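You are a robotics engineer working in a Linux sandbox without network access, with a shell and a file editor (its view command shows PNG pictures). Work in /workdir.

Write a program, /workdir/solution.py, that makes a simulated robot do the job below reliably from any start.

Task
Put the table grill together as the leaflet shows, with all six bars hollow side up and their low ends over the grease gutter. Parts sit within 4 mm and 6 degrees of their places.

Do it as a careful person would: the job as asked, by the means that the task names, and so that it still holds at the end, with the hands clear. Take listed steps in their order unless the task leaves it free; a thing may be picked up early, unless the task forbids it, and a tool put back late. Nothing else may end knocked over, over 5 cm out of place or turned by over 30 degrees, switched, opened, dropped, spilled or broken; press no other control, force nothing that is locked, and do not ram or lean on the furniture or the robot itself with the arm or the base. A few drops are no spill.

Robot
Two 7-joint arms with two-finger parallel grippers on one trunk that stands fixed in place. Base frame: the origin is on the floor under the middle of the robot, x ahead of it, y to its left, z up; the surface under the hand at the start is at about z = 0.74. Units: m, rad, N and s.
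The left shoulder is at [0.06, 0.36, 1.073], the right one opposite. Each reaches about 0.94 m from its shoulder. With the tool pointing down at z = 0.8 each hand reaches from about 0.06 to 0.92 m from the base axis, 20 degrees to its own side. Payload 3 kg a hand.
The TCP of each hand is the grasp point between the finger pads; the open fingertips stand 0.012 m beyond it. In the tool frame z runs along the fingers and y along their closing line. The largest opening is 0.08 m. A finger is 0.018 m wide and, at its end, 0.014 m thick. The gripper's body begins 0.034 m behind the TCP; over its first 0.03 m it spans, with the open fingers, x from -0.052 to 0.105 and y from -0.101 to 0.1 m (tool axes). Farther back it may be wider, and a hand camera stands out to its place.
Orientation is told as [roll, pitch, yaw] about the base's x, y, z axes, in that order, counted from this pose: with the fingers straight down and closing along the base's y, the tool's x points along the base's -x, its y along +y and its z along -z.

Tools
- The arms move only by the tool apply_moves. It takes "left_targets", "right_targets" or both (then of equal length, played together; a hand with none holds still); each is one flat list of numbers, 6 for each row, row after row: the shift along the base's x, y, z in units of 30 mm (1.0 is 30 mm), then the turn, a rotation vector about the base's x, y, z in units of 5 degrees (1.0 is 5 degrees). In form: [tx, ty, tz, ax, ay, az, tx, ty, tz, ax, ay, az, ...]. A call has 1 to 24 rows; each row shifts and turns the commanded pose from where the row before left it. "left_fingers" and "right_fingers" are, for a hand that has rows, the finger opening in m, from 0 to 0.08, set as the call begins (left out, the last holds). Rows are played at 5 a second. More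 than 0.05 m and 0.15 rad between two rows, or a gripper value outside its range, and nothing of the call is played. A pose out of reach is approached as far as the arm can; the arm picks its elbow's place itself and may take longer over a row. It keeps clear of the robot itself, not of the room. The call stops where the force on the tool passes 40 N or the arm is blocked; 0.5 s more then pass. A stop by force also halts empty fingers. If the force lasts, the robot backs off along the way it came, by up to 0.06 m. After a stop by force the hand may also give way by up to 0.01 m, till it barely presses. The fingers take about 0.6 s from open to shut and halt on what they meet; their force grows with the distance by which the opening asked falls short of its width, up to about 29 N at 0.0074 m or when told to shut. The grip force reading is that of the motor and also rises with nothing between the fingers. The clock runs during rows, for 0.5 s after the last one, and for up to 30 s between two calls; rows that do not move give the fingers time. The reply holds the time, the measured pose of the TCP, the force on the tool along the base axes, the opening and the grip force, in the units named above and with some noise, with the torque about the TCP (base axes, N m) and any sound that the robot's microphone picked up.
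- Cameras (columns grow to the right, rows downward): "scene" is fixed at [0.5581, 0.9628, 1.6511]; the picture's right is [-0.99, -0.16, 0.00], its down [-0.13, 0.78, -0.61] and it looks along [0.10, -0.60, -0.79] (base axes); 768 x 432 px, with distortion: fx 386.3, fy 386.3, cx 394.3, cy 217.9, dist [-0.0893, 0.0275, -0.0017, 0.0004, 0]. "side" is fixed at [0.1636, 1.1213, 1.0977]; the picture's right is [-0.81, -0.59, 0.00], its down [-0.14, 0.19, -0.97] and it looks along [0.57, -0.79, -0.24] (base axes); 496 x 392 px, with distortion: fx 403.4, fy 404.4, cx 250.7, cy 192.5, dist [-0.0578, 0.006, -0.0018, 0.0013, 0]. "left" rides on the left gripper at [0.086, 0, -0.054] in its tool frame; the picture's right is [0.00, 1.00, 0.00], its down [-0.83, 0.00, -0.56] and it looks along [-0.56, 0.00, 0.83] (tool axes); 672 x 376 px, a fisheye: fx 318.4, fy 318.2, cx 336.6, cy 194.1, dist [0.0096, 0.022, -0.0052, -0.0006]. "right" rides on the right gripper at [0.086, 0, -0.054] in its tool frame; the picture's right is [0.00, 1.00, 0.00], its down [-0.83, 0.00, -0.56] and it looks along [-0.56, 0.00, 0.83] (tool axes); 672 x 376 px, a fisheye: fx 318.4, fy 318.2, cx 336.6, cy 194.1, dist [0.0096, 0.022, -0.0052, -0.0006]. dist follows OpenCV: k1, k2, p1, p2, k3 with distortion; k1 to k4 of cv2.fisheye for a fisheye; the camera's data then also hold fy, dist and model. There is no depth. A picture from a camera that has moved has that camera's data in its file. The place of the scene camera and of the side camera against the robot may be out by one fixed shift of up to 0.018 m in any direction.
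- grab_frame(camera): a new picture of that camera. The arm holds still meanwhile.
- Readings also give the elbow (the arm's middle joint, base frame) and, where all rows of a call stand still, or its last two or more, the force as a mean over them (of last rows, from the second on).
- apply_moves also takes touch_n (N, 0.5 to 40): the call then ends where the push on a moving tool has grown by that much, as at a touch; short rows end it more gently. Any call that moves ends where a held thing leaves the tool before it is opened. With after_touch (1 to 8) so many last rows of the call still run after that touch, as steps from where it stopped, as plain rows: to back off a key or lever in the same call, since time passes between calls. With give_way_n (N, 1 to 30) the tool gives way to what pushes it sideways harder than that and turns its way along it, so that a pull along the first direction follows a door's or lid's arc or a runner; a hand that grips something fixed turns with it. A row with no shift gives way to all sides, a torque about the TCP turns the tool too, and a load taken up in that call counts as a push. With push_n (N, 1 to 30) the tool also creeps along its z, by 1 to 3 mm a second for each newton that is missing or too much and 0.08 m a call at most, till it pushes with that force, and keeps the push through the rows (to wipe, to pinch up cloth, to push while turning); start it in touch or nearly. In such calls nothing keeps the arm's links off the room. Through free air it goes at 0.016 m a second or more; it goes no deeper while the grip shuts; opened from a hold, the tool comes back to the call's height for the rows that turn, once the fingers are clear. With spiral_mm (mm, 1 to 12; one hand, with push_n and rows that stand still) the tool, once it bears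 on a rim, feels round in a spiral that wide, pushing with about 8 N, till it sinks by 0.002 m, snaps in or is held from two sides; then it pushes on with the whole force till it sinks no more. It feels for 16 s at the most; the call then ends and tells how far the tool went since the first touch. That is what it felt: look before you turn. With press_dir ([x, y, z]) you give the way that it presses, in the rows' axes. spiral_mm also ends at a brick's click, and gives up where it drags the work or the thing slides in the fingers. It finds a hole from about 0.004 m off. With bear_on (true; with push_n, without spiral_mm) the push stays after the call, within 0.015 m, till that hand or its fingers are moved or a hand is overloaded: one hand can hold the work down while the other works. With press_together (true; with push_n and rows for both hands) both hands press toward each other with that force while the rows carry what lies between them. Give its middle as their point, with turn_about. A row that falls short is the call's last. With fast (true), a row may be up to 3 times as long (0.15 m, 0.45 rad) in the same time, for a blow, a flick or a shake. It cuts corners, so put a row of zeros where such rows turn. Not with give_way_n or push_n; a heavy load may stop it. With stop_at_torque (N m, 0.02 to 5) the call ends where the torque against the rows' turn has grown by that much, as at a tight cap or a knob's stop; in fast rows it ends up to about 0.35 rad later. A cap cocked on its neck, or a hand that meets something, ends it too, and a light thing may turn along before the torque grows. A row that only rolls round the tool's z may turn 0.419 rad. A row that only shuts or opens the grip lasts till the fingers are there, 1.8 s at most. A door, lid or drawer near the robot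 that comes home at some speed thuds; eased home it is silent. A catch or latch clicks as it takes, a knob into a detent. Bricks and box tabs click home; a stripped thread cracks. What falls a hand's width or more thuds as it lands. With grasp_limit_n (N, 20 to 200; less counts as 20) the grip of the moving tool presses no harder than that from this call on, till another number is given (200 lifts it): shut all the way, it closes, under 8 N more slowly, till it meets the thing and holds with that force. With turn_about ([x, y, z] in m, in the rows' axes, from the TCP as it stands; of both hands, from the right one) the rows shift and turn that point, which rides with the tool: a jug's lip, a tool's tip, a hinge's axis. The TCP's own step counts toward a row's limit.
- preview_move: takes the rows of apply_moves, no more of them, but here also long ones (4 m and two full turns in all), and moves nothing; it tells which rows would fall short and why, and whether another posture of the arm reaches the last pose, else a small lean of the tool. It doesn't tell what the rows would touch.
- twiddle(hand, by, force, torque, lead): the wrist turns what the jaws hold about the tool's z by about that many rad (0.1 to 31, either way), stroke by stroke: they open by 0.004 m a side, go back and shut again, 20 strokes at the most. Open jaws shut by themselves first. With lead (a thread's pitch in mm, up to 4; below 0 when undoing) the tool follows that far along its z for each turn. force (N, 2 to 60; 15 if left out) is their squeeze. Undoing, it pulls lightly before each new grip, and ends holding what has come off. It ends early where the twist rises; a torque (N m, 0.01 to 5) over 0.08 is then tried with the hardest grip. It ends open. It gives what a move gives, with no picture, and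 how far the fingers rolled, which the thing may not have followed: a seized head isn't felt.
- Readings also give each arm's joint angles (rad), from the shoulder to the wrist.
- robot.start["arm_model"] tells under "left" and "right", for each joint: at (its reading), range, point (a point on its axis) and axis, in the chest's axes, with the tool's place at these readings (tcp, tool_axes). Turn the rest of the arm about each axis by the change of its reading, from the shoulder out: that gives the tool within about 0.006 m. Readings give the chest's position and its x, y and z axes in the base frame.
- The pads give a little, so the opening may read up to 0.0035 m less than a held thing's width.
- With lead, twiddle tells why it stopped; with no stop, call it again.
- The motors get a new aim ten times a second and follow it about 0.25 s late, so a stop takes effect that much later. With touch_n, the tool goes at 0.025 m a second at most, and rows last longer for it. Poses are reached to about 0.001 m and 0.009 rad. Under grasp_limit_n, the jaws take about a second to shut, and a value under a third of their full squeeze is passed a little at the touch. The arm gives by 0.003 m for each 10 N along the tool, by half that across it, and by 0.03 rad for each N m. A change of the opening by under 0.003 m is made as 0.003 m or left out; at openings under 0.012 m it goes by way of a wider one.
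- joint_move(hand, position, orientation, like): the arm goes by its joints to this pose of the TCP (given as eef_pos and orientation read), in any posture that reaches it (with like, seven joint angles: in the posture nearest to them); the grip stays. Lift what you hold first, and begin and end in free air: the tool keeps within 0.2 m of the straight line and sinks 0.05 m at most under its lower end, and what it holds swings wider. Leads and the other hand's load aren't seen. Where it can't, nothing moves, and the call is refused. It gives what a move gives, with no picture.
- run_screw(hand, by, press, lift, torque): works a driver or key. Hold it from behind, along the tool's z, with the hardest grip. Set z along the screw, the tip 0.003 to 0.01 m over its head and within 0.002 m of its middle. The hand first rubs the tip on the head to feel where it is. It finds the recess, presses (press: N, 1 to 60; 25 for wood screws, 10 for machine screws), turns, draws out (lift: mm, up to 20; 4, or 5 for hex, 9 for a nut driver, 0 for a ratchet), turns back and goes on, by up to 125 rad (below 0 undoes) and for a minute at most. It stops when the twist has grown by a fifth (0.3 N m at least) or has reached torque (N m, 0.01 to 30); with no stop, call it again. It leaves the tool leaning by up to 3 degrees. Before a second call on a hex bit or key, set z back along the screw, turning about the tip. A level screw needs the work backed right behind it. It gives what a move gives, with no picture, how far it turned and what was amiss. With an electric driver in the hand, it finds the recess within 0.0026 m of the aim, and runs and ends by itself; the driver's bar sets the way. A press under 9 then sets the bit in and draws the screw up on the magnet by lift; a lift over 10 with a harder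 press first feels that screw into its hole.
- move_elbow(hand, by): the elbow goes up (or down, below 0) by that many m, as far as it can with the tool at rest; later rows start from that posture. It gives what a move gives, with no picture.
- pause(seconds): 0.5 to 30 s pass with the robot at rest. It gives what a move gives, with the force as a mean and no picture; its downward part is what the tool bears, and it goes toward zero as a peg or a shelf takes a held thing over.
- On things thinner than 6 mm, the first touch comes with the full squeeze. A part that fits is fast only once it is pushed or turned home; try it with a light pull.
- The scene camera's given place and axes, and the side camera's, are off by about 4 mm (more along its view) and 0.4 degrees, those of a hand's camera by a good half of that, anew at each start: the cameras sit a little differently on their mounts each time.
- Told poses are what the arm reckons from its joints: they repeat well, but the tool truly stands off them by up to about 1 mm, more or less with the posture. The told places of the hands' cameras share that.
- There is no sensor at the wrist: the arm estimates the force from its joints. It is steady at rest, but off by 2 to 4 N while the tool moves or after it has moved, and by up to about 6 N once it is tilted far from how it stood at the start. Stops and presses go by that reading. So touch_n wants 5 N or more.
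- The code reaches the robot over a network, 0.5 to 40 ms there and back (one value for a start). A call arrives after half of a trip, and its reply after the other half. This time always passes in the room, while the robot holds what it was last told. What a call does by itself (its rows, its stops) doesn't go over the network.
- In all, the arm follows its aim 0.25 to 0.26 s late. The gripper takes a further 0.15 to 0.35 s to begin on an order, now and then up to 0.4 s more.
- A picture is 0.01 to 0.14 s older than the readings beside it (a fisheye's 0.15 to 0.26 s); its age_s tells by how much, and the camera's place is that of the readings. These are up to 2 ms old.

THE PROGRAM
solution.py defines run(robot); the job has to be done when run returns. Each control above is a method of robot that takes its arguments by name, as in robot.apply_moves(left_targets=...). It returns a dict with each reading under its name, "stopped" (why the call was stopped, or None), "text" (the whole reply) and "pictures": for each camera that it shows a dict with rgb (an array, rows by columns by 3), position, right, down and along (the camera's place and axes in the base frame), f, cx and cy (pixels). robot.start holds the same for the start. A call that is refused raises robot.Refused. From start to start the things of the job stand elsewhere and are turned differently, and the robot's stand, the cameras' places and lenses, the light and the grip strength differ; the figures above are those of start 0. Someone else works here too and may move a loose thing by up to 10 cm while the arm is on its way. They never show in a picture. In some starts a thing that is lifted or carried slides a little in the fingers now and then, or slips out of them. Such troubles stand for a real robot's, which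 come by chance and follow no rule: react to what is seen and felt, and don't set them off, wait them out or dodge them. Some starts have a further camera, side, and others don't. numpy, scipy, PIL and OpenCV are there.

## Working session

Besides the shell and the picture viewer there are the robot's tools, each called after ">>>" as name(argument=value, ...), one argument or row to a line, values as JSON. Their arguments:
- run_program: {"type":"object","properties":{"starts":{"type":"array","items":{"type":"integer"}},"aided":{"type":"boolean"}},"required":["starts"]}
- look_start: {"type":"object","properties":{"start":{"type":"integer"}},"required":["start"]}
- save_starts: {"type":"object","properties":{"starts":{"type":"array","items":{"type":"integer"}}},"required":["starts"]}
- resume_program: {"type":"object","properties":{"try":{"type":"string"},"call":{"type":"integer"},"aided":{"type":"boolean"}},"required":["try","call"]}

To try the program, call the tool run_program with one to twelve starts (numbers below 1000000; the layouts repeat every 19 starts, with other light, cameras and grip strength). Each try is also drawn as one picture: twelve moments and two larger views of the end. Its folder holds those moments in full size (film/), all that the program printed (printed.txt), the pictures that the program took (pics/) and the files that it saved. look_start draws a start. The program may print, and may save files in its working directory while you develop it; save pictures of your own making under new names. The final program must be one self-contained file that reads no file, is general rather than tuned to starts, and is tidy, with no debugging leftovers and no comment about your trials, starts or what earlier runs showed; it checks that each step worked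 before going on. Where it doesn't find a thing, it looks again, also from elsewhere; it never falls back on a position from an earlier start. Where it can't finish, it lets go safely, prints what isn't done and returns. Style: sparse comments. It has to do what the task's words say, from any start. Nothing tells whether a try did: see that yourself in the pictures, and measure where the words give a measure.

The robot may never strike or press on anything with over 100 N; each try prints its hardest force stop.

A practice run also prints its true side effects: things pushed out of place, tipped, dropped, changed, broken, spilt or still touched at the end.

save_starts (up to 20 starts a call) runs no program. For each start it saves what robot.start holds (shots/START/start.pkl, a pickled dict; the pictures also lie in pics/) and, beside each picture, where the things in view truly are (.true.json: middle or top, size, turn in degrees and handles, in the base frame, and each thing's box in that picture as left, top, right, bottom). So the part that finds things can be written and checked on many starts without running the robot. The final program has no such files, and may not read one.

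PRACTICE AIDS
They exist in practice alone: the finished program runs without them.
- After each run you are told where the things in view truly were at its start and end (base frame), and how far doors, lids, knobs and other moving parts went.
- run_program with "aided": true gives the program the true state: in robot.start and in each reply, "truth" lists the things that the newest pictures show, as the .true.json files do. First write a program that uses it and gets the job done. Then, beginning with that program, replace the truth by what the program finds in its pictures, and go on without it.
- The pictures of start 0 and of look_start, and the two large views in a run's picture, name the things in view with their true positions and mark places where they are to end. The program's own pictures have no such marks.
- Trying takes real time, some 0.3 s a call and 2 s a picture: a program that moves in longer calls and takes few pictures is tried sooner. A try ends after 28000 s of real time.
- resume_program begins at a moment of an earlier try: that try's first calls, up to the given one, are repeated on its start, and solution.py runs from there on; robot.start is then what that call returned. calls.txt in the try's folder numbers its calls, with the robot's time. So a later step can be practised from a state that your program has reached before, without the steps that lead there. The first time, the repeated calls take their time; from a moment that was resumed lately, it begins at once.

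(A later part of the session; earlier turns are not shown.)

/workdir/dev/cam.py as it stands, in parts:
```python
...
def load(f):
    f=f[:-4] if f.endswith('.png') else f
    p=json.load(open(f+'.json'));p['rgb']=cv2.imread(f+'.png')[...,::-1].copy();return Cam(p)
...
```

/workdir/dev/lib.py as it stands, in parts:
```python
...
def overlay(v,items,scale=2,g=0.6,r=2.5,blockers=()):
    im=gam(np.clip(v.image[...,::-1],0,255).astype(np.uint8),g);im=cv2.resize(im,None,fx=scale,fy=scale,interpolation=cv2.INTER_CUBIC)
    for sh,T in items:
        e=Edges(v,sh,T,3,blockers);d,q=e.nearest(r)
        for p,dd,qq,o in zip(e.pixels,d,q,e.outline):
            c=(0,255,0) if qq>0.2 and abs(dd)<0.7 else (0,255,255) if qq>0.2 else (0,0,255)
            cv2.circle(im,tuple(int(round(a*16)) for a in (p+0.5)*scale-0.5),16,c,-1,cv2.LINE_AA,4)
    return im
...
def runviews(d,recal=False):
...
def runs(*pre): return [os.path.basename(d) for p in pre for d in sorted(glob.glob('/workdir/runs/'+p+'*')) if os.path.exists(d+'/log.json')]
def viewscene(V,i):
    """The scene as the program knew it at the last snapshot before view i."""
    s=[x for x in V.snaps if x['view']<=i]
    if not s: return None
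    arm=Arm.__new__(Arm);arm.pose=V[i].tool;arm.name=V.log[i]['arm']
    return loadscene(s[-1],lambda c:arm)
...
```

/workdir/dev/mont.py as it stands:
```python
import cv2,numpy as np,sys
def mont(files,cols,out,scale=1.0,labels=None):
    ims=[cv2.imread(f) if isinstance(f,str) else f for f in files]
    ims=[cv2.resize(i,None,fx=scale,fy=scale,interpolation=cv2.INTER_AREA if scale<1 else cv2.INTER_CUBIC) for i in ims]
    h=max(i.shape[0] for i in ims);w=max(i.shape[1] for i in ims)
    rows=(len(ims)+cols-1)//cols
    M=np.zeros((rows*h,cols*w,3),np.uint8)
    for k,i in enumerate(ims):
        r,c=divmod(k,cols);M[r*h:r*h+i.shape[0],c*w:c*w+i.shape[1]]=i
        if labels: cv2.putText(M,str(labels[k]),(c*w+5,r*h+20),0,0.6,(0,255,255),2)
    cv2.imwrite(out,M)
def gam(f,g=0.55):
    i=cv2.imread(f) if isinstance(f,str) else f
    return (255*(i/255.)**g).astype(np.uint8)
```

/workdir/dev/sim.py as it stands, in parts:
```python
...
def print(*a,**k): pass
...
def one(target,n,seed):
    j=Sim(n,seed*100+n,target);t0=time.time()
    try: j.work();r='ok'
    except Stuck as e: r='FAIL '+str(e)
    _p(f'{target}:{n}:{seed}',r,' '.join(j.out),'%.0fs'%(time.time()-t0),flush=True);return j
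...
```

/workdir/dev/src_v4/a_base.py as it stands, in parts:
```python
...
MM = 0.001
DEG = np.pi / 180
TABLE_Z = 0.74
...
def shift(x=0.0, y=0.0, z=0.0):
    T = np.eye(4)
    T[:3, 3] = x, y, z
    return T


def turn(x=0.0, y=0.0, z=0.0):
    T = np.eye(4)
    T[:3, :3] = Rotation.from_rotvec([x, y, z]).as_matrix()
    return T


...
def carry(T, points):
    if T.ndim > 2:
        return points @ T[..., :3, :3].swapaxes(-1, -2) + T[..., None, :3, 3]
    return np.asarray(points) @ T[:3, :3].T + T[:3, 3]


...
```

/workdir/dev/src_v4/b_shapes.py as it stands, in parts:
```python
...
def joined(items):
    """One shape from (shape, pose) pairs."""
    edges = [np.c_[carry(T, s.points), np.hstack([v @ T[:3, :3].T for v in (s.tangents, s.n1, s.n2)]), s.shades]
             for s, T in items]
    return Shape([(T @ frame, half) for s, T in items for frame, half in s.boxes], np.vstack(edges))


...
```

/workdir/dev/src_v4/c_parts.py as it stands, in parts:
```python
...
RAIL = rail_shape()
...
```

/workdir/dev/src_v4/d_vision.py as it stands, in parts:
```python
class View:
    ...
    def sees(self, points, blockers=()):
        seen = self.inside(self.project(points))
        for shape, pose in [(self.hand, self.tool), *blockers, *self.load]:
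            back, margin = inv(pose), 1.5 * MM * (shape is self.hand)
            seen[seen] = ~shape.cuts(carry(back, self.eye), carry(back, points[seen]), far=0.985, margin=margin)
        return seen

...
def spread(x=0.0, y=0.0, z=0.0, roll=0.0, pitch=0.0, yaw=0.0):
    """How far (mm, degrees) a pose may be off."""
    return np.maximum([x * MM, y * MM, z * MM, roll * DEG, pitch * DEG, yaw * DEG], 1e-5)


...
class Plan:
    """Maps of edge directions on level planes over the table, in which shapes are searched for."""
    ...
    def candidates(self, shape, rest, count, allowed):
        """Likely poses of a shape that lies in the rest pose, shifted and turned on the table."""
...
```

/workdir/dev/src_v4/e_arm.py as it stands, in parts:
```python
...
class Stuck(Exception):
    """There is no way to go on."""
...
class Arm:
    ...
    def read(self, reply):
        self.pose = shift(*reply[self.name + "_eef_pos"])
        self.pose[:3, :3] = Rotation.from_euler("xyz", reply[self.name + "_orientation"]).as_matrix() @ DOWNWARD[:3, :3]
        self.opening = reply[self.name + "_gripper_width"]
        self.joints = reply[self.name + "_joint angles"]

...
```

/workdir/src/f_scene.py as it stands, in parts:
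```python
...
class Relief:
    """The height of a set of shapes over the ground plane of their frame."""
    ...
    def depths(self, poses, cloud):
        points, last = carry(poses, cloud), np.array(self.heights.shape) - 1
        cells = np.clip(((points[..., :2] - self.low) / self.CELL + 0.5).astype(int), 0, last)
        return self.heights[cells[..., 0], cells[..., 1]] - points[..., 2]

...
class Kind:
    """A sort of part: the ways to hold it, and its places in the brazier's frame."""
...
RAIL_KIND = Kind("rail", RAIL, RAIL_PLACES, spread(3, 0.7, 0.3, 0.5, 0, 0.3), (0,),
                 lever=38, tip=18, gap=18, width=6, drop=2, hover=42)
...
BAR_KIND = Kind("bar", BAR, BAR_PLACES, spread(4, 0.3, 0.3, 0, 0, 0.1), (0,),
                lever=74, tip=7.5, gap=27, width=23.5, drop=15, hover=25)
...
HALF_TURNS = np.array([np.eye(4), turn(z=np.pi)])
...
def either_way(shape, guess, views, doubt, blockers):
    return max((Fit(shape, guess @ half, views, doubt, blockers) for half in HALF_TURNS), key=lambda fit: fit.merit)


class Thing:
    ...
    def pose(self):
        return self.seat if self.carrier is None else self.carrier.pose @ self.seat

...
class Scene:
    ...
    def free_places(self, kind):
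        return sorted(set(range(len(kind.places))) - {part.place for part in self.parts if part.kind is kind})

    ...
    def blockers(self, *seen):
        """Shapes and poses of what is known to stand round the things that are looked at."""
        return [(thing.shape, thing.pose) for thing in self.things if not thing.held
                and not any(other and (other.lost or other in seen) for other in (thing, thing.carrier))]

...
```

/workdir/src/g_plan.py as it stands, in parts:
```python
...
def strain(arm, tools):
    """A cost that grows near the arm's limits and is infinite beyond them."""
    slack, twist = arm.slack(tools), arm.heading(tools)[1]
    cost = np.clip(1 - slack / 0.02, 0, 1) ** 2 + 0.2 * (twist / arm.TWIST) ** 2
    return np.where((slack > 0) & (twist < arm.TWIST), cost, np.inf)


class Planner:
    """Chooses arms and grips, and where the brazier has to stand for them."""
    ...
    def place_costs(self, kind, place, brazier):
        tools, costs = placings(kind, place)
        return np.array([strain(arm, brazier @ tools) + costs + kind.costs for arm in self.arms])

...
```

View /workdir/dev/m1.png

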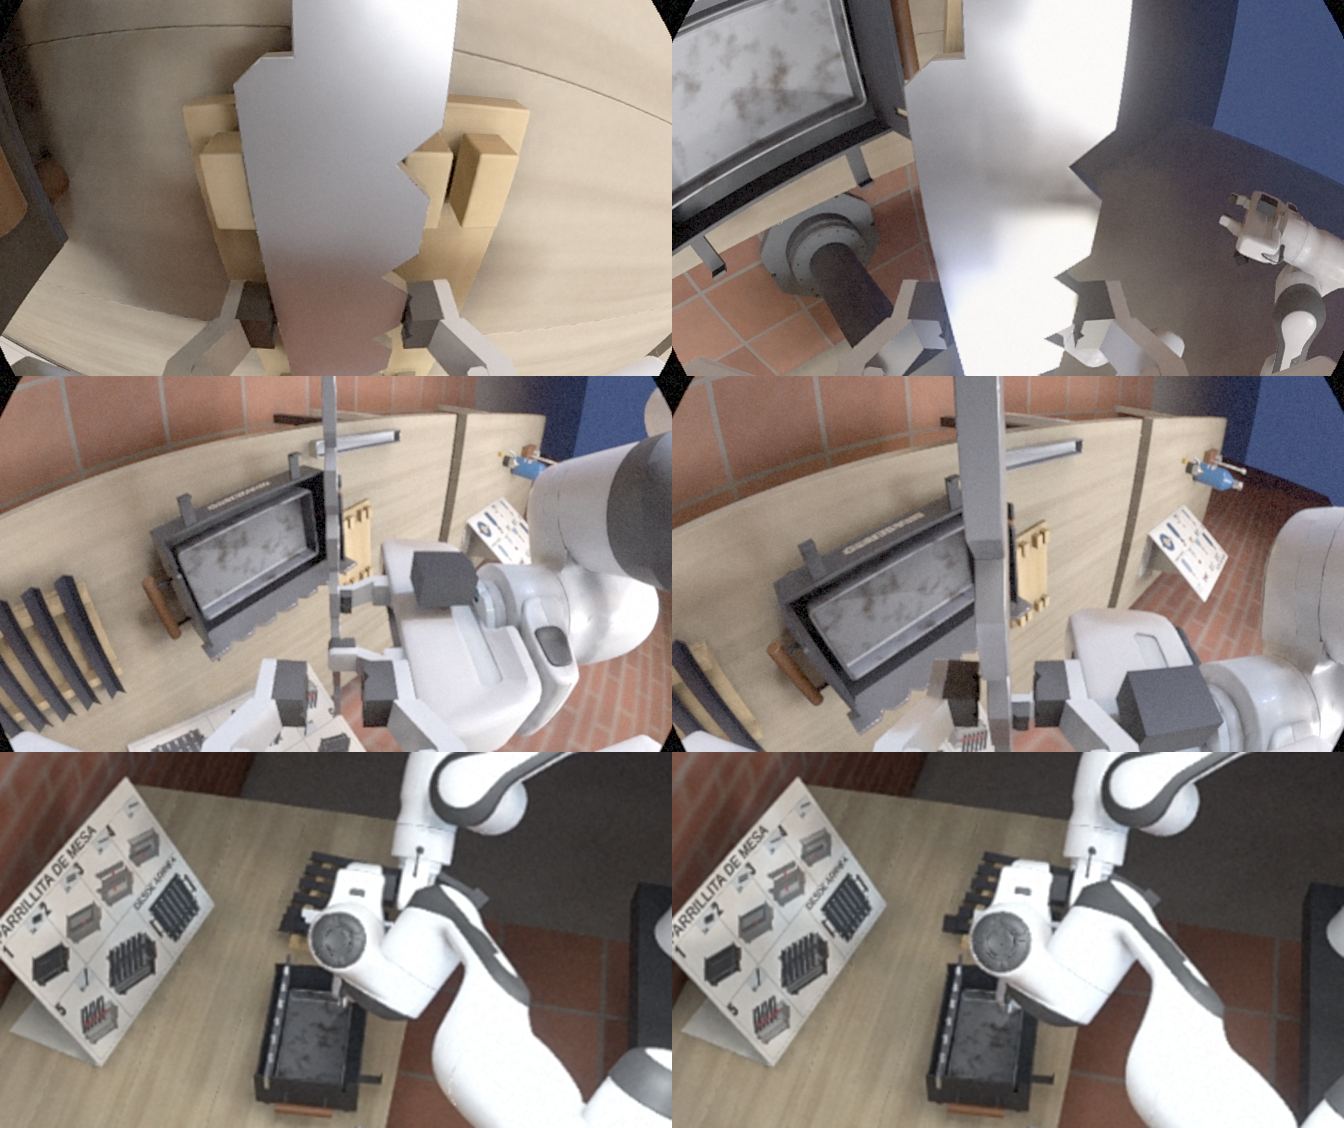

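```bash
cd /workdir/dev; cat > t59.py <<'E'
from sim import *
import sim
LY=shift(0,-0.021,0.003)@turn(x=-90*DEG);FL=joined([(RAIL,LY)])
FK=Kind("rail",FL,[],None,(0,),lever=38,tip=0.5,gap=60,width=42,drop=0,hover=0)
outer=np.abs(RAIL_KIND.grips[:,0,3])>0.035;fo=np.abs(FK.grips[:,0,3])>0.035
class S2(Sim):
    def pick(s,arm,part,grip,goal):
        if part.kind is RAIL_KIND:
            S=s.scene;P=Planner(S,s.arms);o=[]
            flat=S.stands[1].pose@shift(z=0.024)
            st=np.array([strain(a,flat@HALF_TURNS[:,None]@FK.grips[fo]).min() for a in s.arms])
            pl=np.array([P.place_costs(RAIL_KIND,p,S.brazier.pose)[...,outer].min((1,2)) for p in S.free_places(RAIL_KIND)]).min(0)
            seat=np.array([strain(a,part.pose@HALF_TURNS[:,None]@RAIL_KIND.grips[outer]).min() for a in s.arms])
            ok=np.isfinite(st+pl[::-1]).any()
            s.out.append('\n   %s pick %s place %s seat %s %s'%(arm.name,st.round(1),pl.round(1),seat.round(1),'OK' if ok else 'NO'))
        if part.kind is BAR_KIND: raise Stuck('-')
        super().pick(arm,part,grip,goal)
sim.Sim=S2
for n in range(int(sys.argv[1]),19,2): one('none',n,1)
E
(OMP_NUM_THREADS=1 python3 t59.py 0 > o1.txt 2>&1 &  OMP_NUM_THREADS=1 python3 t59.py 1 > o2.txt 2>&1; wait); cat o1.txt o2.txt | cut -c1-110
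```

```text
none:0:1 FAIL - c0L 
   left pick [ 0. inf] place [2.4 inf] seat [ 0. inf] NO r1L 
   left pick [ 0. inf] place [2.6 inf] seat [ 0. inf] NO r0L g0L 3s
none:2:1 FAIL - dragL(-4,4) c0L 
   left pick [ 0. inf] place [2.4 2.6] seat [ 0. inf] OK r0L 
   left pick [ 0. inf] place [2.4 2.6] seat [ 0. inf] OK r1L g0R 5s
none:4:1 FAIL - c0L 
   left pick [ 0. inf] place [2.4 inf] seat [ 0. inf] NO r1L 
   left pick [ 0. inf] place [3.7 inf] seat [ 0. inf] NO r0L g0L 4s
none:6:1 FAIL - g-L dragL(-6,-2) c0L 
   left pick [ 0. inf] place [2.4 2.6] seat [ 0. inf] OK r0L 
   left pick [ 0. inf] place [2.4 2.6] seat [ 0. inf] OK r1L g0L 9s
none:8:1 FAIL - dragL(-12,-2) c0L 
   left pick [ 0. inf] place [2.4 2.5] seat [ 0. inf] OK r0L 
   left pick [ 0. inf] place [2.4 2.5] seat [ 0. inf] OK r1L g0L 9s
none:10:1 FAIL - g-L dragL(-10,-0) c0L 
   left pick [ 0. inf] place [2.4 2.6] seat [ 0. inf] OK r1L 
   left pick [ 0. inf] place [2.4 2.6] seat [ 0. inf] OK r0L g0L 10s
none:12:1 FAIL - dragL(-6,2) c0L 
   left pick [ 0. inf] place [2.4 inf] seat [ 0. inf] NO r1L 
   left pick [ 0. inf] place [2.4 inf] seat [ 0. inf] NO r0L g0L 4s
none:14:1 FAIL - c0L 
   left pick [ 0. inf] place [2.4 2.7] seat [ 0. inf] OK r1L 
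   left pick [ 0. inf] place [2.5 inf] seat [ 0. inf] NO r0L g0R 3s
none:16:1 FAIL - g-L dragL(-20,2) c0L 
   left pick [ 0. inf] place [2.4 2.4] seat [ 0. inf] OK r0L 
   left pick [ 0. inf] place [2.4 2.4] seat [ 0. inf] OK r1L g0L 9s
none:18:1 FAIL - g-L dragL(-14,-4) c0L 
   left pick [ 0. inf] place [2.4 2.4] seat [ 0. inf] OK r0L 
   left pick [ 0. inf] place [2.4 2.4] seat [ 0. inf] OK r1L g0L 9s
none:1:1 FAIL - g-R dragL(-8,-8) c0L 
   left pick [ 0. inf] place [2.4 2.5] seat [ 0. inf] OK r1L 
   left pick [ 0. inf] place [2.5 2.5] seat [ 0. inf] OK r0L g0L 11s
none:3:1 FAIL - g-R dragL(-10,-2) c0L 
   left pick [ 0. inf] place [2.4 2.4] seat [ 0. inf] OK r0L 
   left pick [ 0. inf] place [2.4 2.4] seat [ 0. inf] OK r1L g0L 9s
none:5:1 FAIL - g-R dragL(-18,4) c0L 
   left pick [ 0. inf] place [2.4 2.4] seat [ 0. inf] OK r0L 
   left pick [ 0. inf] place [2.4 2.4] seat [ 0. inf] OK r1L g0R 9s
none:7:1 FAIL - g-L dragL(-18,2) c0L 
   left pick [ 0. inf] place [2.4 2.4] seat [ 0. inf] OK r0L 
   left pick [ 0. inf] place [2.4 2.4] seat [ 0. inf] OK r1L g0L 8s
none:9:1 FAIL - g-L dragL(-12,-0) c0L 
   left pick [ 0. inf] place [2.4 2.4] seat [ 0. inf] OK r0L 
   left pick [ 0. inf] place [2.4 2.4] seat [ 0. inf] OK r1L g0L 8s
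none:11:1 FAIL - c0L 
   left pick [ 0. inf] place [2.4 2.4] seat [ 0. inf] OK r1L 
   left pick [ 0. inf] place [2.6 inf] seat [ 0. inf] NO r0L g0R 4s
none:13:1 FAIL - dragL(-8,-4) c0L 
   left pick [ 0. inf] place [2.4 2.4] seat [ 0. inf] OK r1L 
   left pick [ 0. inf] place [2.7 inf] seat [ 0. inf] NO r0L g0L 6s
none:15:1 FAIL - c0L 
   left pick [ 0. inf] place [2.4 2.6] seat [ 0. inf] OK r1L 
   left pick [ 0. inf] place [2.4 2.6] seat [ 0. inf] OK r0L g0L 5s
none:17:1 FAIL - g-L dragR(-10,-0) c0L 
   left pick [ 0. inf] place [2.4 2.4] seat [ 0. inf] OK r0L 
   left pick [ 0. inf] place [2.4 2.4] seat [ 0. inf] OK r1L g0L 11s
```

```bash
cd /workdir; ls runs/*/drops.json | head -30; python3 - <<'E'
import glob,json
for f in sorted(glob.glob('/workdir/runs/*/drops.json')):
    D=json.load(open(f));print(f.split('/')[3],open(f.replace('drops.json','printed.txt')).read()[:400])
    for d in D:
        if d['away']: print('   ',d)
E
cd dev; cat > t60.py <<'E'
from mont import *
d='../runs/038_start314159/pics/'
mont([gam(d+f,0.7) for f in ('116_left.png','127_left.png','130_left.png','132_left.png')],2,'m1.png')
E
python3 t60.py
```

```text
runs/032_start133/drops.json
runs/032_start134/drops.json
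runs/032_start135/drops.json
runs/032_start136/drops.json
runs/040_start161/drops.json
runs/040_start162/drops.json
runs/040_start163/drops.json
runs/040_start164/drops.json
runs/040_start165/drops.json
runs/040_start166/drops.json
runs/040_start167/drops.json
runs/040_start168/drops.json
032_start133 rail h70 (-1,-0,0) tilt0; rail h60 (1,-0,0) tilt0; gutter h57 (-1,-1,0) tilt0; bar h42 (-1,-1,0) tilt0; bar h51 (-1,-1,-0) tilt0; bar h58 (-1,-0,0) tilt0; bar h42 (-0,-0,0) tilt0; bar h72 (1,-0,0) tilt0; bar h69 (-1,-0,-0) tilt0

032_start134 rail h62 (0,0,-0) tilt0; rail h48 (-1,1,-0) tilt0; gutter h77 (1,1,-1) tilt0; bar h80 (1,0,0) tilt0; bar h74 (2,1,-0) tilt0; bar h77 (1,0,-0) tilt0; bar h76 (1,0,0) tilt0; bar h57 (1,0,-0) tilt0; bar h48 (1,0,-0) tilt0

032_start135 rail h86 (0,1,-0) tilt0; rail h51 (1,1,-0) tilt0; gutter trouble; bar h56 (-1,-0,1) tilt0; bar h63 (-1,0,1) tilt0; bar h73 (-0,0,1) tilt0; bar h69 (0,0,1) tilt0; bar h48 (-1,1,1) tilt0

032_start136 rail h77 (-1,1,1) tilt0; rail h59 (1,-1,0) tilt0; gutter h60 (2,-1,0) tilt0; bar h69 (1,-0,-1) tilt0; bar h72 (-0,0,-0) tilt0; bar h73 (1,1,-0) tilt0; bar h64 (1,0,-1) tilt0; bar h84 (1,1,-0) tilt0; bar h50 (1,0,-0) tilt0

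040_start161 h110 y1 (1,-58,-28) tilt90; trouble

    {'i': 1, 'view': 15, 'call': 44, 'c': [0.814, 0.386, 0.743], 'yaw': 12.0, 'tilt': 90.0, 'away': True}
040_start162 h94 y3 (1,-63,-28) tilt90; trouble

    {'i': 1, 'view': 15, 'call': 44, 'c': [0.747, 0.573, 0.743], 'yaw': 3.0, 'tilt': 90.0, 'away': True}
040_start163 h75 y-1 (1,18,-4) tilt90; trouble

    {'i': 1, 'view': 15, 'call': 44, 'c': [0.721, 0.354, 0.767], 'yaw': -5.0, 'tilt': 90.0, 'away': True}
040_start164 h133 y0 (1,0,-0) tilt0; h117 y3 (1,-55,-28) tilt90; trouble

    {'i': 1, 'view': 19, 'call': 61, 'c': [0.672, 0.535, 0.743], 'yaw': 0.0, 'tilt': 90.0, 'away': True}
040_start165 h89 y4 (1,-63,-28) tilt90; trouble

    {'i': 1, 'view': 15, 'call': 44, 'c': [0.771, 0.436, 0.743], 'yaw': 8.0, 'tilt': 90.0, 'away': True}
040_start166 h92 y-2 (-0,18,-4) tilt90; trouble

    {'i': 1, 'view': 15, 'call': 46, 'c': [0.69, 0.391, 0.767], 'yaw': 2.0, 'tilt': 90.0, 'away': True}
040_start167 h87 y0 (1,-0,-1) tilt0; h87 y-0 (1,19,-5) tilt90; h83 y1 (-1,-17,2) tilt90

    {'i': 1, 'view': 19, 'call': 59, 'c': [0.665, 0.471, 0.767], 'yaw': 1.0, 'tilt': 90.0, 'away': True}
    {'i': 2, 'view': 24, 'call': 79, 'c': [0.667, 0.457, 0.773], 'yaw': 1.0, 'tilt': 90.0, 'away': True}
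040_start168 h97 y3 (-6,-44,-23) tilt104; h61 y-0 (5,2,8) tilt6

    {'i': 1, 'view': 15, 'call': 46, 'c': [0.741, 0.412, 0.748], 'yaw': -6.0, 'tilt': 104.0, 'away': True}
    {'i': 2, 'view': 20, 'call': 63, 'c': [0.763, 0.506, 0.779], 'yaw': -5.0, 'tilt': 6.0, 'away': True}
```

View /workdir/dev/m1.png

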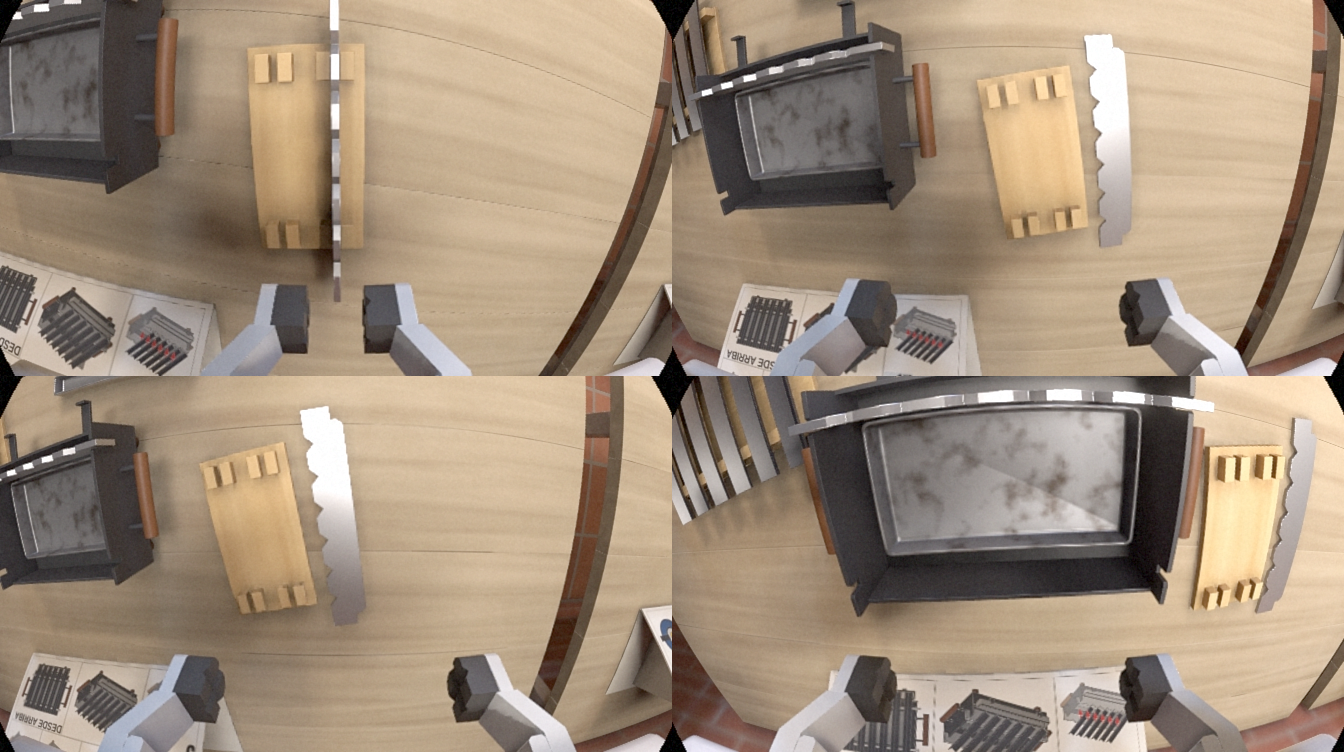

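```bash
cd /workdir/dev; cat > t61.py <<'E'
from lib import *
LY=shift(0,-0.021,0.003)@turn(x=-90*DEG);FL=joined([(RAIL,LY)])
ims=[]
for r in runs('040'):
    V=runviews(r)
    for d in json.load(open(V.dir+'/drops.json')):
        if not d['away']: continue
        n=d['view'];views=[V[n],V[n+1]];S=viewscene(V,n);part=S.parts[d['i']];part.lost=True
        last=np.array(V.snaps and part.pose[:2,3]);t0=time.time()
        plan=Plan(views,last-0.18,last+0.18);others=S.blockers(part);taken=Relief(others,TABLE_Z)
        free=lambda pose:np.mean(taken.depths(pose,FL.points)>0.006)<0.15
        C=plan.candidates(FL,shift(z=TABLE_Z+0.012),4,free);res=[]
        for c in C:
            f=either_way(FL,c,views,spread(4,4,10,8,2,1.5),others);res.append(f)
        o=[(round(f.merit,2),round(f.support,2)) for f in res]
        f=max(res,key=lambda f:f.merit);mid=carry(f.pose,[0,0,0.003])
        e=Rotation.from_matrix(f.pose[:3,:3]).as_euler('xyz')/DEG
        print(r,d['tilt'],'z',round((d['c'][2]-0.743)/MM),o,'err',((mid-d['c'])/MM).round(1),'rpy',e.round(1),d['yaw'],'%.1fs'%(time.time()-t0))
        v=V[n+2];g=either_way(FL,f.pose,[v],spread(3,3,4,4,1,1),others);mid=carry(g.pose,[0,0,0.003])
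        print('    near',round(g.merit,2),round(g.support,2),((mid-d['c'])/MM).round(1),(Rotation.from_matrix(g.pose[:3,:3]).as_euler('xyz')/DEG).round(1))
        g=either_way(FL,f.pose,views+[v],spread(3,3,4,4,1,1),others);mid=carry(g.pose,[0,0,0.003])
        print('    all ',round(g.merit,2),round(g.support,2),((mid-d['c'])/MM).round(1),(Rotation.from_matrix(g.pose[:3,:3]).as_euler('xyz')/DEG).round(1))
        ims.append(overlay(v,[(FL,g.pose)],scale=1.6,blockers=others)[30:560,370:710])
mont(ims,5,'m1.png')
E
OMP_NUM_THREADS=1 python3 t61.py
```

```text
040_start161 90.0 z 0 [(np.float64(1.74), np.float64(0.89)), (np.float64(1.2), np.float64(0.63)), (np.float64(1.03), np.float64(0.57)), (np.float64(1.12), np.float64(0.58))] err [-0.9 -0.9  0.4] rpy [  -0.2   -0.8 -167.6] 12.0 1.1s
    near 1.87 0.95 [-0.6 -0.6 -0.6] [   0.3   -0.1 -167.5]
    all  1.77 0.9 [-0.7 -0.7 -0.1] [  -0.2   -0.6 -167.6]
040_start162 90.0 z 0 [(np.float64(1.88), np.float64(0.94)), (np.float64(1.24), np.float64(0.67)), (np.float64(1.18), np.float64(0.63)), (np.float64(1.2), np.float64(0.64))] err [-0.7 -0.5  0. ] rpy [  -0.6   -0.  -177.1] 3.0 1.1s
    near 1.91 0.94 [-0.8 -0.4 -0.3] [  -0.4    0.1 -177. ]
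    all  1.89 0.94 [-0.7 -0.4 -0.1] [  -0.6   -0.  -177.1]
040_start163 90.0 z 24 [(np.float64(1.28), np.float64(0.67)), (np.float64(0.93), np.float64(0.5)), (np.float64(1.14), np.float64(0.6)), (np.float64(0.75), np.float64(0.39))] err [-71.3   5.3   2.3] rpy [ -4.5  -0.2 175. ] -5.0 1.1s
    near 1.53 0.78 [-71.    5.9   1.4] [ -6.4  -0.1 175.1]
    all  1.37 0.7 [-71.2   5.5   2.5] [ -4.7  -0.1 175.1]
040_start164 90.0 z 0 [(np.float64(1.81), np.float64(0.91)), (np.float64(1.35), np.float64(0.69)), (np.float64(1.1), np.float64(0.59)), (np.float64(1.31), np.float64(0.68))] err [-1.4 -0.4 -0.1] rpy [   0.6    0.  -179.8] 0.0 0.9s
    near 1.88 0.94 [-0.1 -0.4  0.3] [   0.9   -0.2 -179.8]
    all  1.83 0.92 [-0.7 -0.4 -0.2] [   0.4    0.1 -179.8]
040_start165 90.0 z 0 [(np.float64(1.9), np.float64(0.96)), (np.float64(1.31), np.float64(0.69)), (np.float64(1.22), np.float64(0.65)), (np.float64(1.26), np.float64(0.67))] err [ 0.2 -1.5  0.9] rpy [  -0.9   -0.4 -172. ] 8.0 0.9s
    near 1.95 0.98 [ 0.6 -1.  -0.2] [  -0.6   -0.1 -172. ]
    all  1.89 0.96 [ 0.4 -1.2  0.2] [  -1.    -0.2 -172. ]
040_start166 90.0 z 24 [(np.float64(1.2), np.float64(0.65)), (np.float64(1.05), np.float64(0.56)), (np.float64(1.32), np.float64(0.68)), (np.float64(0.81), np.float64(0.45))] err [-73.8  -2.1   2.1] rpy [-0.7  0.5  1.5] 2.0 1.0s
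    near 1.5 0.79 [-72.9  -2.    1.7] [-3.5  0.5  1.5]
    all  1.39 0.72 [-73.4  -2.1   2.7] [-3.   0.7  1.5]
040_start167 90.0 z 24 [(np.float64(1.34), np.float64(0.7)), (np.float64(0.98), np.float64(0.52)), (np.float64(1.2), np.float64(0.64)), (np.float64(0.8), np.float64(0.41))] err [-71.2  -1.8   1.5] rpy [  -3.8    0.  -178.7] 1.0 1.1s
    near 1.48 0.77 [-71.1  -2.2   1.4] [  -5.6   -0.1 -178.6]
    all  1.38 0.72 [-71.2  -2.1   1.3] [  -5.2    0.1 -178.6]
040_start167 90.0 z 30 [(np.float64(0.86), np.float64(0.41)), (np.float64(0.46), np.float64(0.34)), (np.float64(0.36), np.float64(0.31)), (np.float64(1.07), np.float64(0.8))] err [-163.7  -60.1   -8.6] rpy [17.3 -0.4 89.8] 1.0 0.9s
    near 1.43 0.85 [-160.9  -63.    -5.8] [-16.5   0.  -89.9]
    all  1.0 0.73 [-163.3  -60.2   -7.8] [14.6 -0.6 89.8]
040_start168 104.0 z 5 [(np.float64(1.28), np.float64(0.67)), (np.float64(1.21), np.float64(0.64)), (np.float64(0.58), np.float64(0.3)), (np.float64(0.56), np.float64(0.3))] err [-34.3   2.4  -0.3] rpy [-14.8  -0.1 174.1] -6.0 0.8s
    near 1.36 0.75 [-35.3   2.3   0.7] [-12.3  -0.  174.4]
    all  1.33 0.7 [-34.6   2.2  -1. ] [-14.4   0.5 174.3]
040_start168 6.0 z 36 [(np.float64(1.26), np.float64(0.69)), (np.float64(0.7), np.float64(0.39)), (np.float64(0.73), np.float64(0.42)), (np.float64(0.64), np.float64(0.31))] err [-56.2 -92.7 -33.2] rpy [-13.2   0.7 174.3] -5.0 1.0s
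    near 1.52 0.81 [-56.4 -92.1 -32.3] [-13.1   0.6 174.2]
    all  1.32 0.72 [-56.3 -92.5 -33. ] [-13.    0.6 174.3]
```

View /workdir/dev/m1.png

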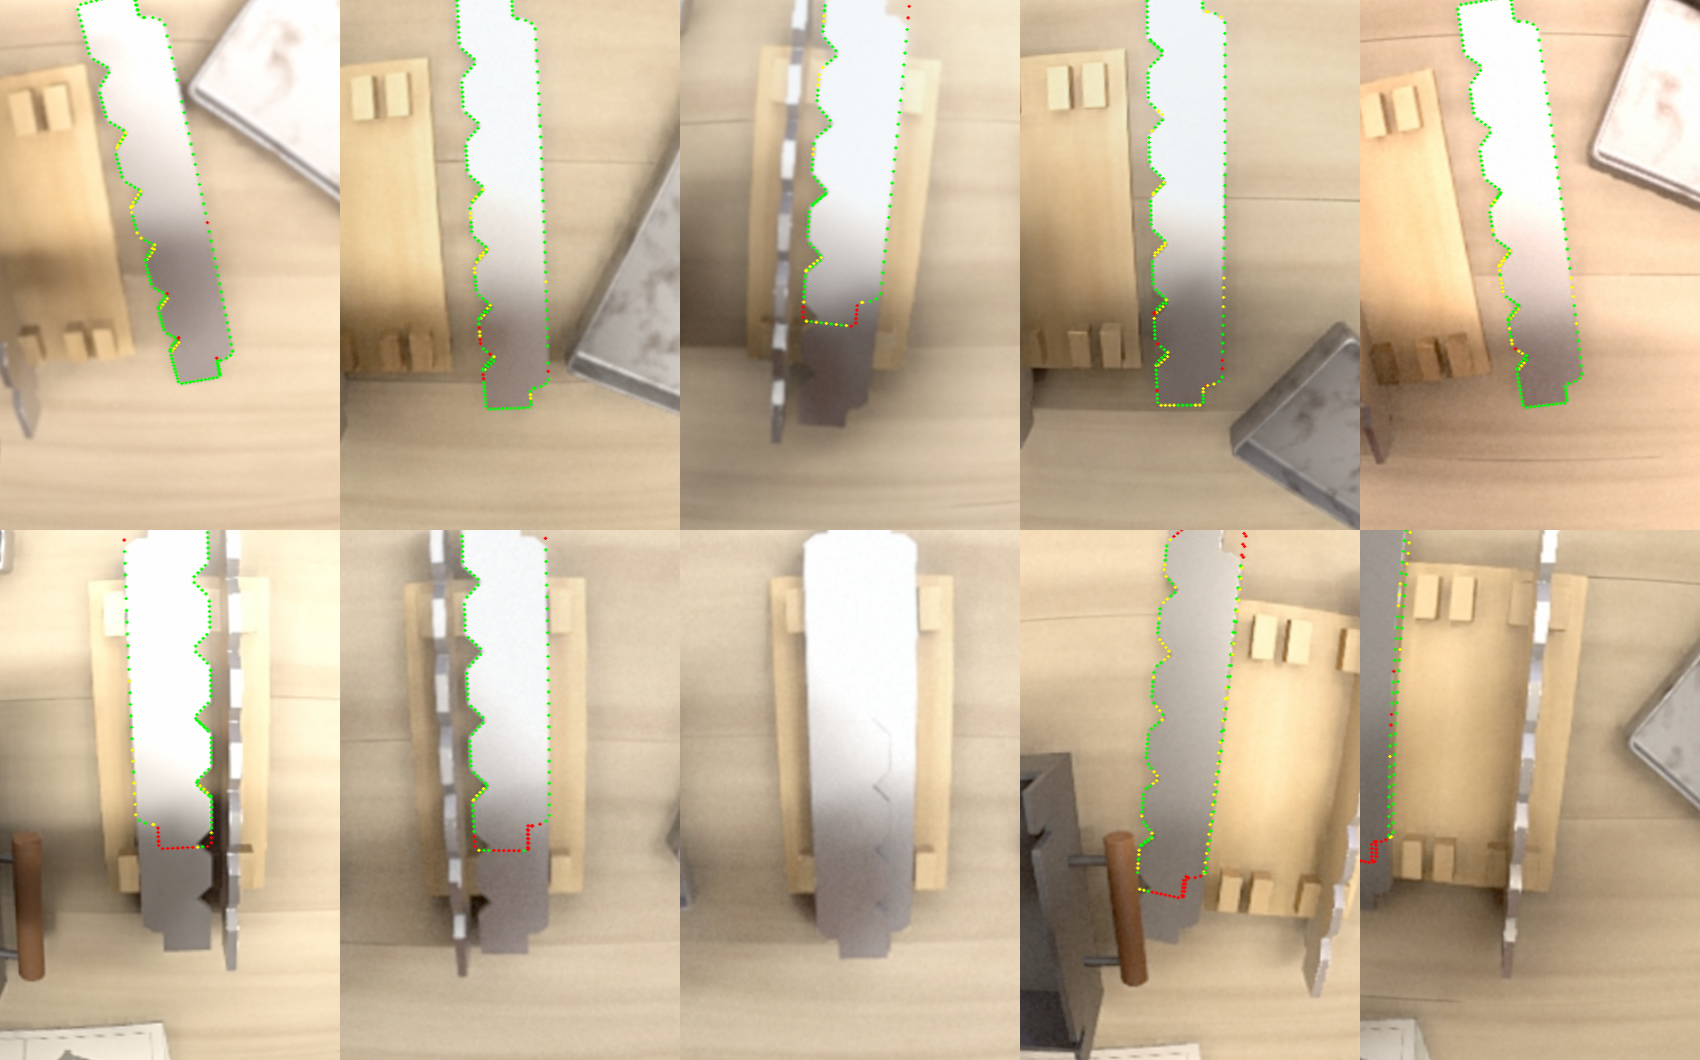

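```bash
cd /workdir/dev; cat > t61.py <<'E'
from lib import *
LY=shift(0,-0.021,0.003)@turn(x=-90*DEG);FL=joined([(RAIL,LY)])
ims=[];D=spread(4,4,8,8,2,1.5)
for r in runs('040'):
    V=runviews(r)
    for d in json.load(open(V.dir+'/drops.json'))[:]:
        if not d['away'] or d['i']==2: continue
        n=d['view'];views=[V[n],V[n+1]];S=viewscene(V,n);part=S.parts[d['i']];part.lost=True
        last=np.array(V.snaps and part.pose[:2,3]);t0=time.time()
        plan=Plan(views,last-0.18,last+0.18);others=S.blockers(part);taken=Relief(others,TABLE_Z)
        free=lambda pose:np.mean(taken.depths(pose,FL.points)>0.006)<0.15
        for name,C in (('shifts',[c@shift(k*0.036) for c in plan.candidates(FL,shift(z=TABLE_Z+0.012),2,free) for k in range(-2,3)]),
                       ('levels',[c for z in (0,0.012,0.024) for c in plan.candidates(FL,shift(z=TABLE_Z+z),4,free)])):
            res=[]
            for c in C:
                points=carry(c,FL.points[::5]);shown={view:view.sees(points,others).mean() for view in views}
                view=max(shown,key=lambda view:shown[view]-np.linalg.norm(view.eye-c[:3,3]))
                if shown[view]>max(0.3,0.7*view.sees(points).mean()): res.append(either_way(FL,c,[view],D,others))
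            res.sort(key=lambda f:-f.merit);o=['%.2f/%.2f'%(f.merit,f.support) for f in res[:4]]
            f=res[0];mid=carry(f.pose,[0,0,0.003])
            e=Rotation.from_matrix(f.pose[:3,:3]).as_euler('xyz')/DEG
            print(r,name,d['tilt'],'z',round((d['c'][2]-0.743)/MM),*o,'err',((mid-d['c'])/MM).round(1),'rpy',e.round(1),d['yaw'],'%.1fs'%(time.time()-t0))
            v=V[n+2];g=either_way(FL,f.pose,[v],D,others);mid=carry(g.pose,[0,0,0.003])
            print('    near',round(g.merit,2),round(g.support,2),((mid-d['c'])/MM).round(1),(Rotation.from_matrix(g.pose[:3,:3]).as_euler('xyz')/DEG).round(1))
E
OMP_NUM_THREADS=1 python3 t61.py
```

```text
040_start161 shifts 90.0 z 0 1.85/0.94 1.85/0.94 1.24/0.65 1.24/0.64 err [-0.6 -1.2 -1.6] rpy [   1.     0.1 -167.5] 12.0 1.8s
    near 1.86 0.94 [-0.6 -0.6 -0.8] [   0.6    0.1 -167.5]
040_start161 levels 90.0 z 0 1.86/0.94 1.85/0.94 1.84/0.94 1.25/0.66 err [-0.7 -1.1 -1.2] rpy [   0.7   -0.  -167.5] 12.0 3.3s
    near 1.86 0.94 [-0.6 -0.6 -0.8] [   0.6    0.1 -167.5]
040_start162 shifts 90.0 z 0 1.93/0.97 1.91/0.97 1.34/0.70 1.34/0.70 err [-0.4 -0.4 -0.3] rpy [  -0.6   -0.1 -177. ] 3.0 1.6s
    near 1.91 0.94 [-0.9 -0.4 -0.3] [  -0.5    0.1 -177. ]
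040_start162 levels 90.0 z 0 1.93/0.97 1.91/0.97 1.83/0.93 1.37/0.72 err [-0.4 -0.4 -0.3] rpy [  -0.6   -0.1 -177. ] 3.0 3.1s
    near 1.91 0.94 [-0.9 -0.4 -0.3] [  -0.5    0.1 -177. ]
040_start163 shifts 90.0 z 24 1.87/0.94 1.87/0.94 1.33/0.69 1.31/0.68 err [ 0.3 -0.7  0.7] rpy [ -1.9  -0.7 175.1] -5.0 1.5s
    near 1.87 0.93 [ 0.7 -0.4  0.3] [ -1.1   0.  175. ]
040_start163 levels 90.0 z 24 1.87/0.94 1.31/0.68 1.31/0.68 1.30/0.68 err [ 0.3 -0.8  0.9] rpy [ -1.9  -0.8 175.1] -5.0 2.8s
    near 1.87 0.93 [ 0.7 -0.4  0.3] [ -1.2   0.  175. ]
040_start164 shifts 90.0 z 0 1.83/0.90 1.83/0.90 1.41/0.71 1.37/0.70 err [-1.7 -0.1  2.2] rpy [  -4.5   -0.9 -179.7] 0.0 1.5s
    near 1.88 0.94 [ 0.  -0.3  0.7] [  -1.9   -0.4 -179.8]
040_start164 levels 90.0 z 0 1.83/0.90 1.83/0.90 1.74/0.85 1.43/0.74 err [-1.6 -0.1  2. ] rpy [  -4.4   -0.9 -179.7] 0.0 3.1s
    near 1.87 0.94 [-0.  -0.3  0.5] [  -0.7   -0.3 -179.8]
040_start165 shifts 90.0 z 0 1.93/0.97 1.93/0.97 1.31/0.69 1.31/0.69 err [ 0.2 -1.6  0.7] rpy [  -2.6   -0.2 -172.1] 8.0 1.4s
    near 1.95 0.98 [ 0.6 -1.  -0.2] [  -0.7   -0.1 -172. ]
040_start165 levels 90.0 z 0 1.93/0.97 1.93/0.97 1.92/0.97 1.31/0.69 err [ 0.2 -1.6  0.7] rpy [  -2.8   -0.2 -172.1] 8.0 3.0s
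    near 1.94 0.97 [ 0.6 -1.  -0.2] [  -0.7   -0.1 -172. ]
040_start166 shifts 90.0 z 24 1.94/0.97 1.92/0.97 1.33/0.70 1.21/0.66 err [-1.4 -0.5  0.3] rpy [-2.   0.8  1.5] 2.0 1.8s
    near 1.95 0.98 [-0.8 -0.1  0.8] [-3.8  0.7  1.6]
040_start166 levels 90.0 z 24 1.94/0.97 1.36/0.71 1.27/0.68 1.25/0.67 err [-1.4 -0.4  0.4] rpy [-1.3  0.8  1.5] 2.0 3.0s
    near 1.95 0.98 [-0.8 -0.1  0.8] [-3.7  0.7  1.6]
040_start167 shifts 90.0 z 24 1.88/0.94 1.88/0.94 1.35/0.70 1.31/0.69 err [ 0.5 -0.1  1.1] rpy [  -2.5   -0.5 -178.6] 1.0 1.6s
    near 1.95 0.98 [ 0.9 -0.5  0.7] [  -3.1   -0.2 -178.6]
040_start167 levels 90.0 z 24 1.89/0.95 1.37/0.71 1.35/0.70 1.30/0.69 err [ 0.5 -0.1  1.2] rpy [  -2.6   -0.5 -178.6] 1.0 3.3s
    near 1.95 0.98 [ 0.9 -0.5  0.7] [  -3.1   -0.2 -178.6]
040_start168 shifts 104.0 z 5 1.90/0.93 1.90/0.93 1.35/0.68 1.35/0.68 err [ 1.5 -1.3 -0.3] rpy [-14.7  -0.1 174. ] -6.0 1.5s
    near 1.87 0.95 [ 0.6 -1.2 -1.3] [-10.3   0.9 174.4]
040_start168 levels 104.0 z 5 1.35/0.68 1.33/0.68 1.24/0.66 1.17/0.63 err [-34.3   2.5   0.2] rpy [-15.1  -0.  174.1] -6.0 2.6s
    near 1.35 0.75 [-35.4   2.3  -1.1] [ -8.    0.8 174.5]
```

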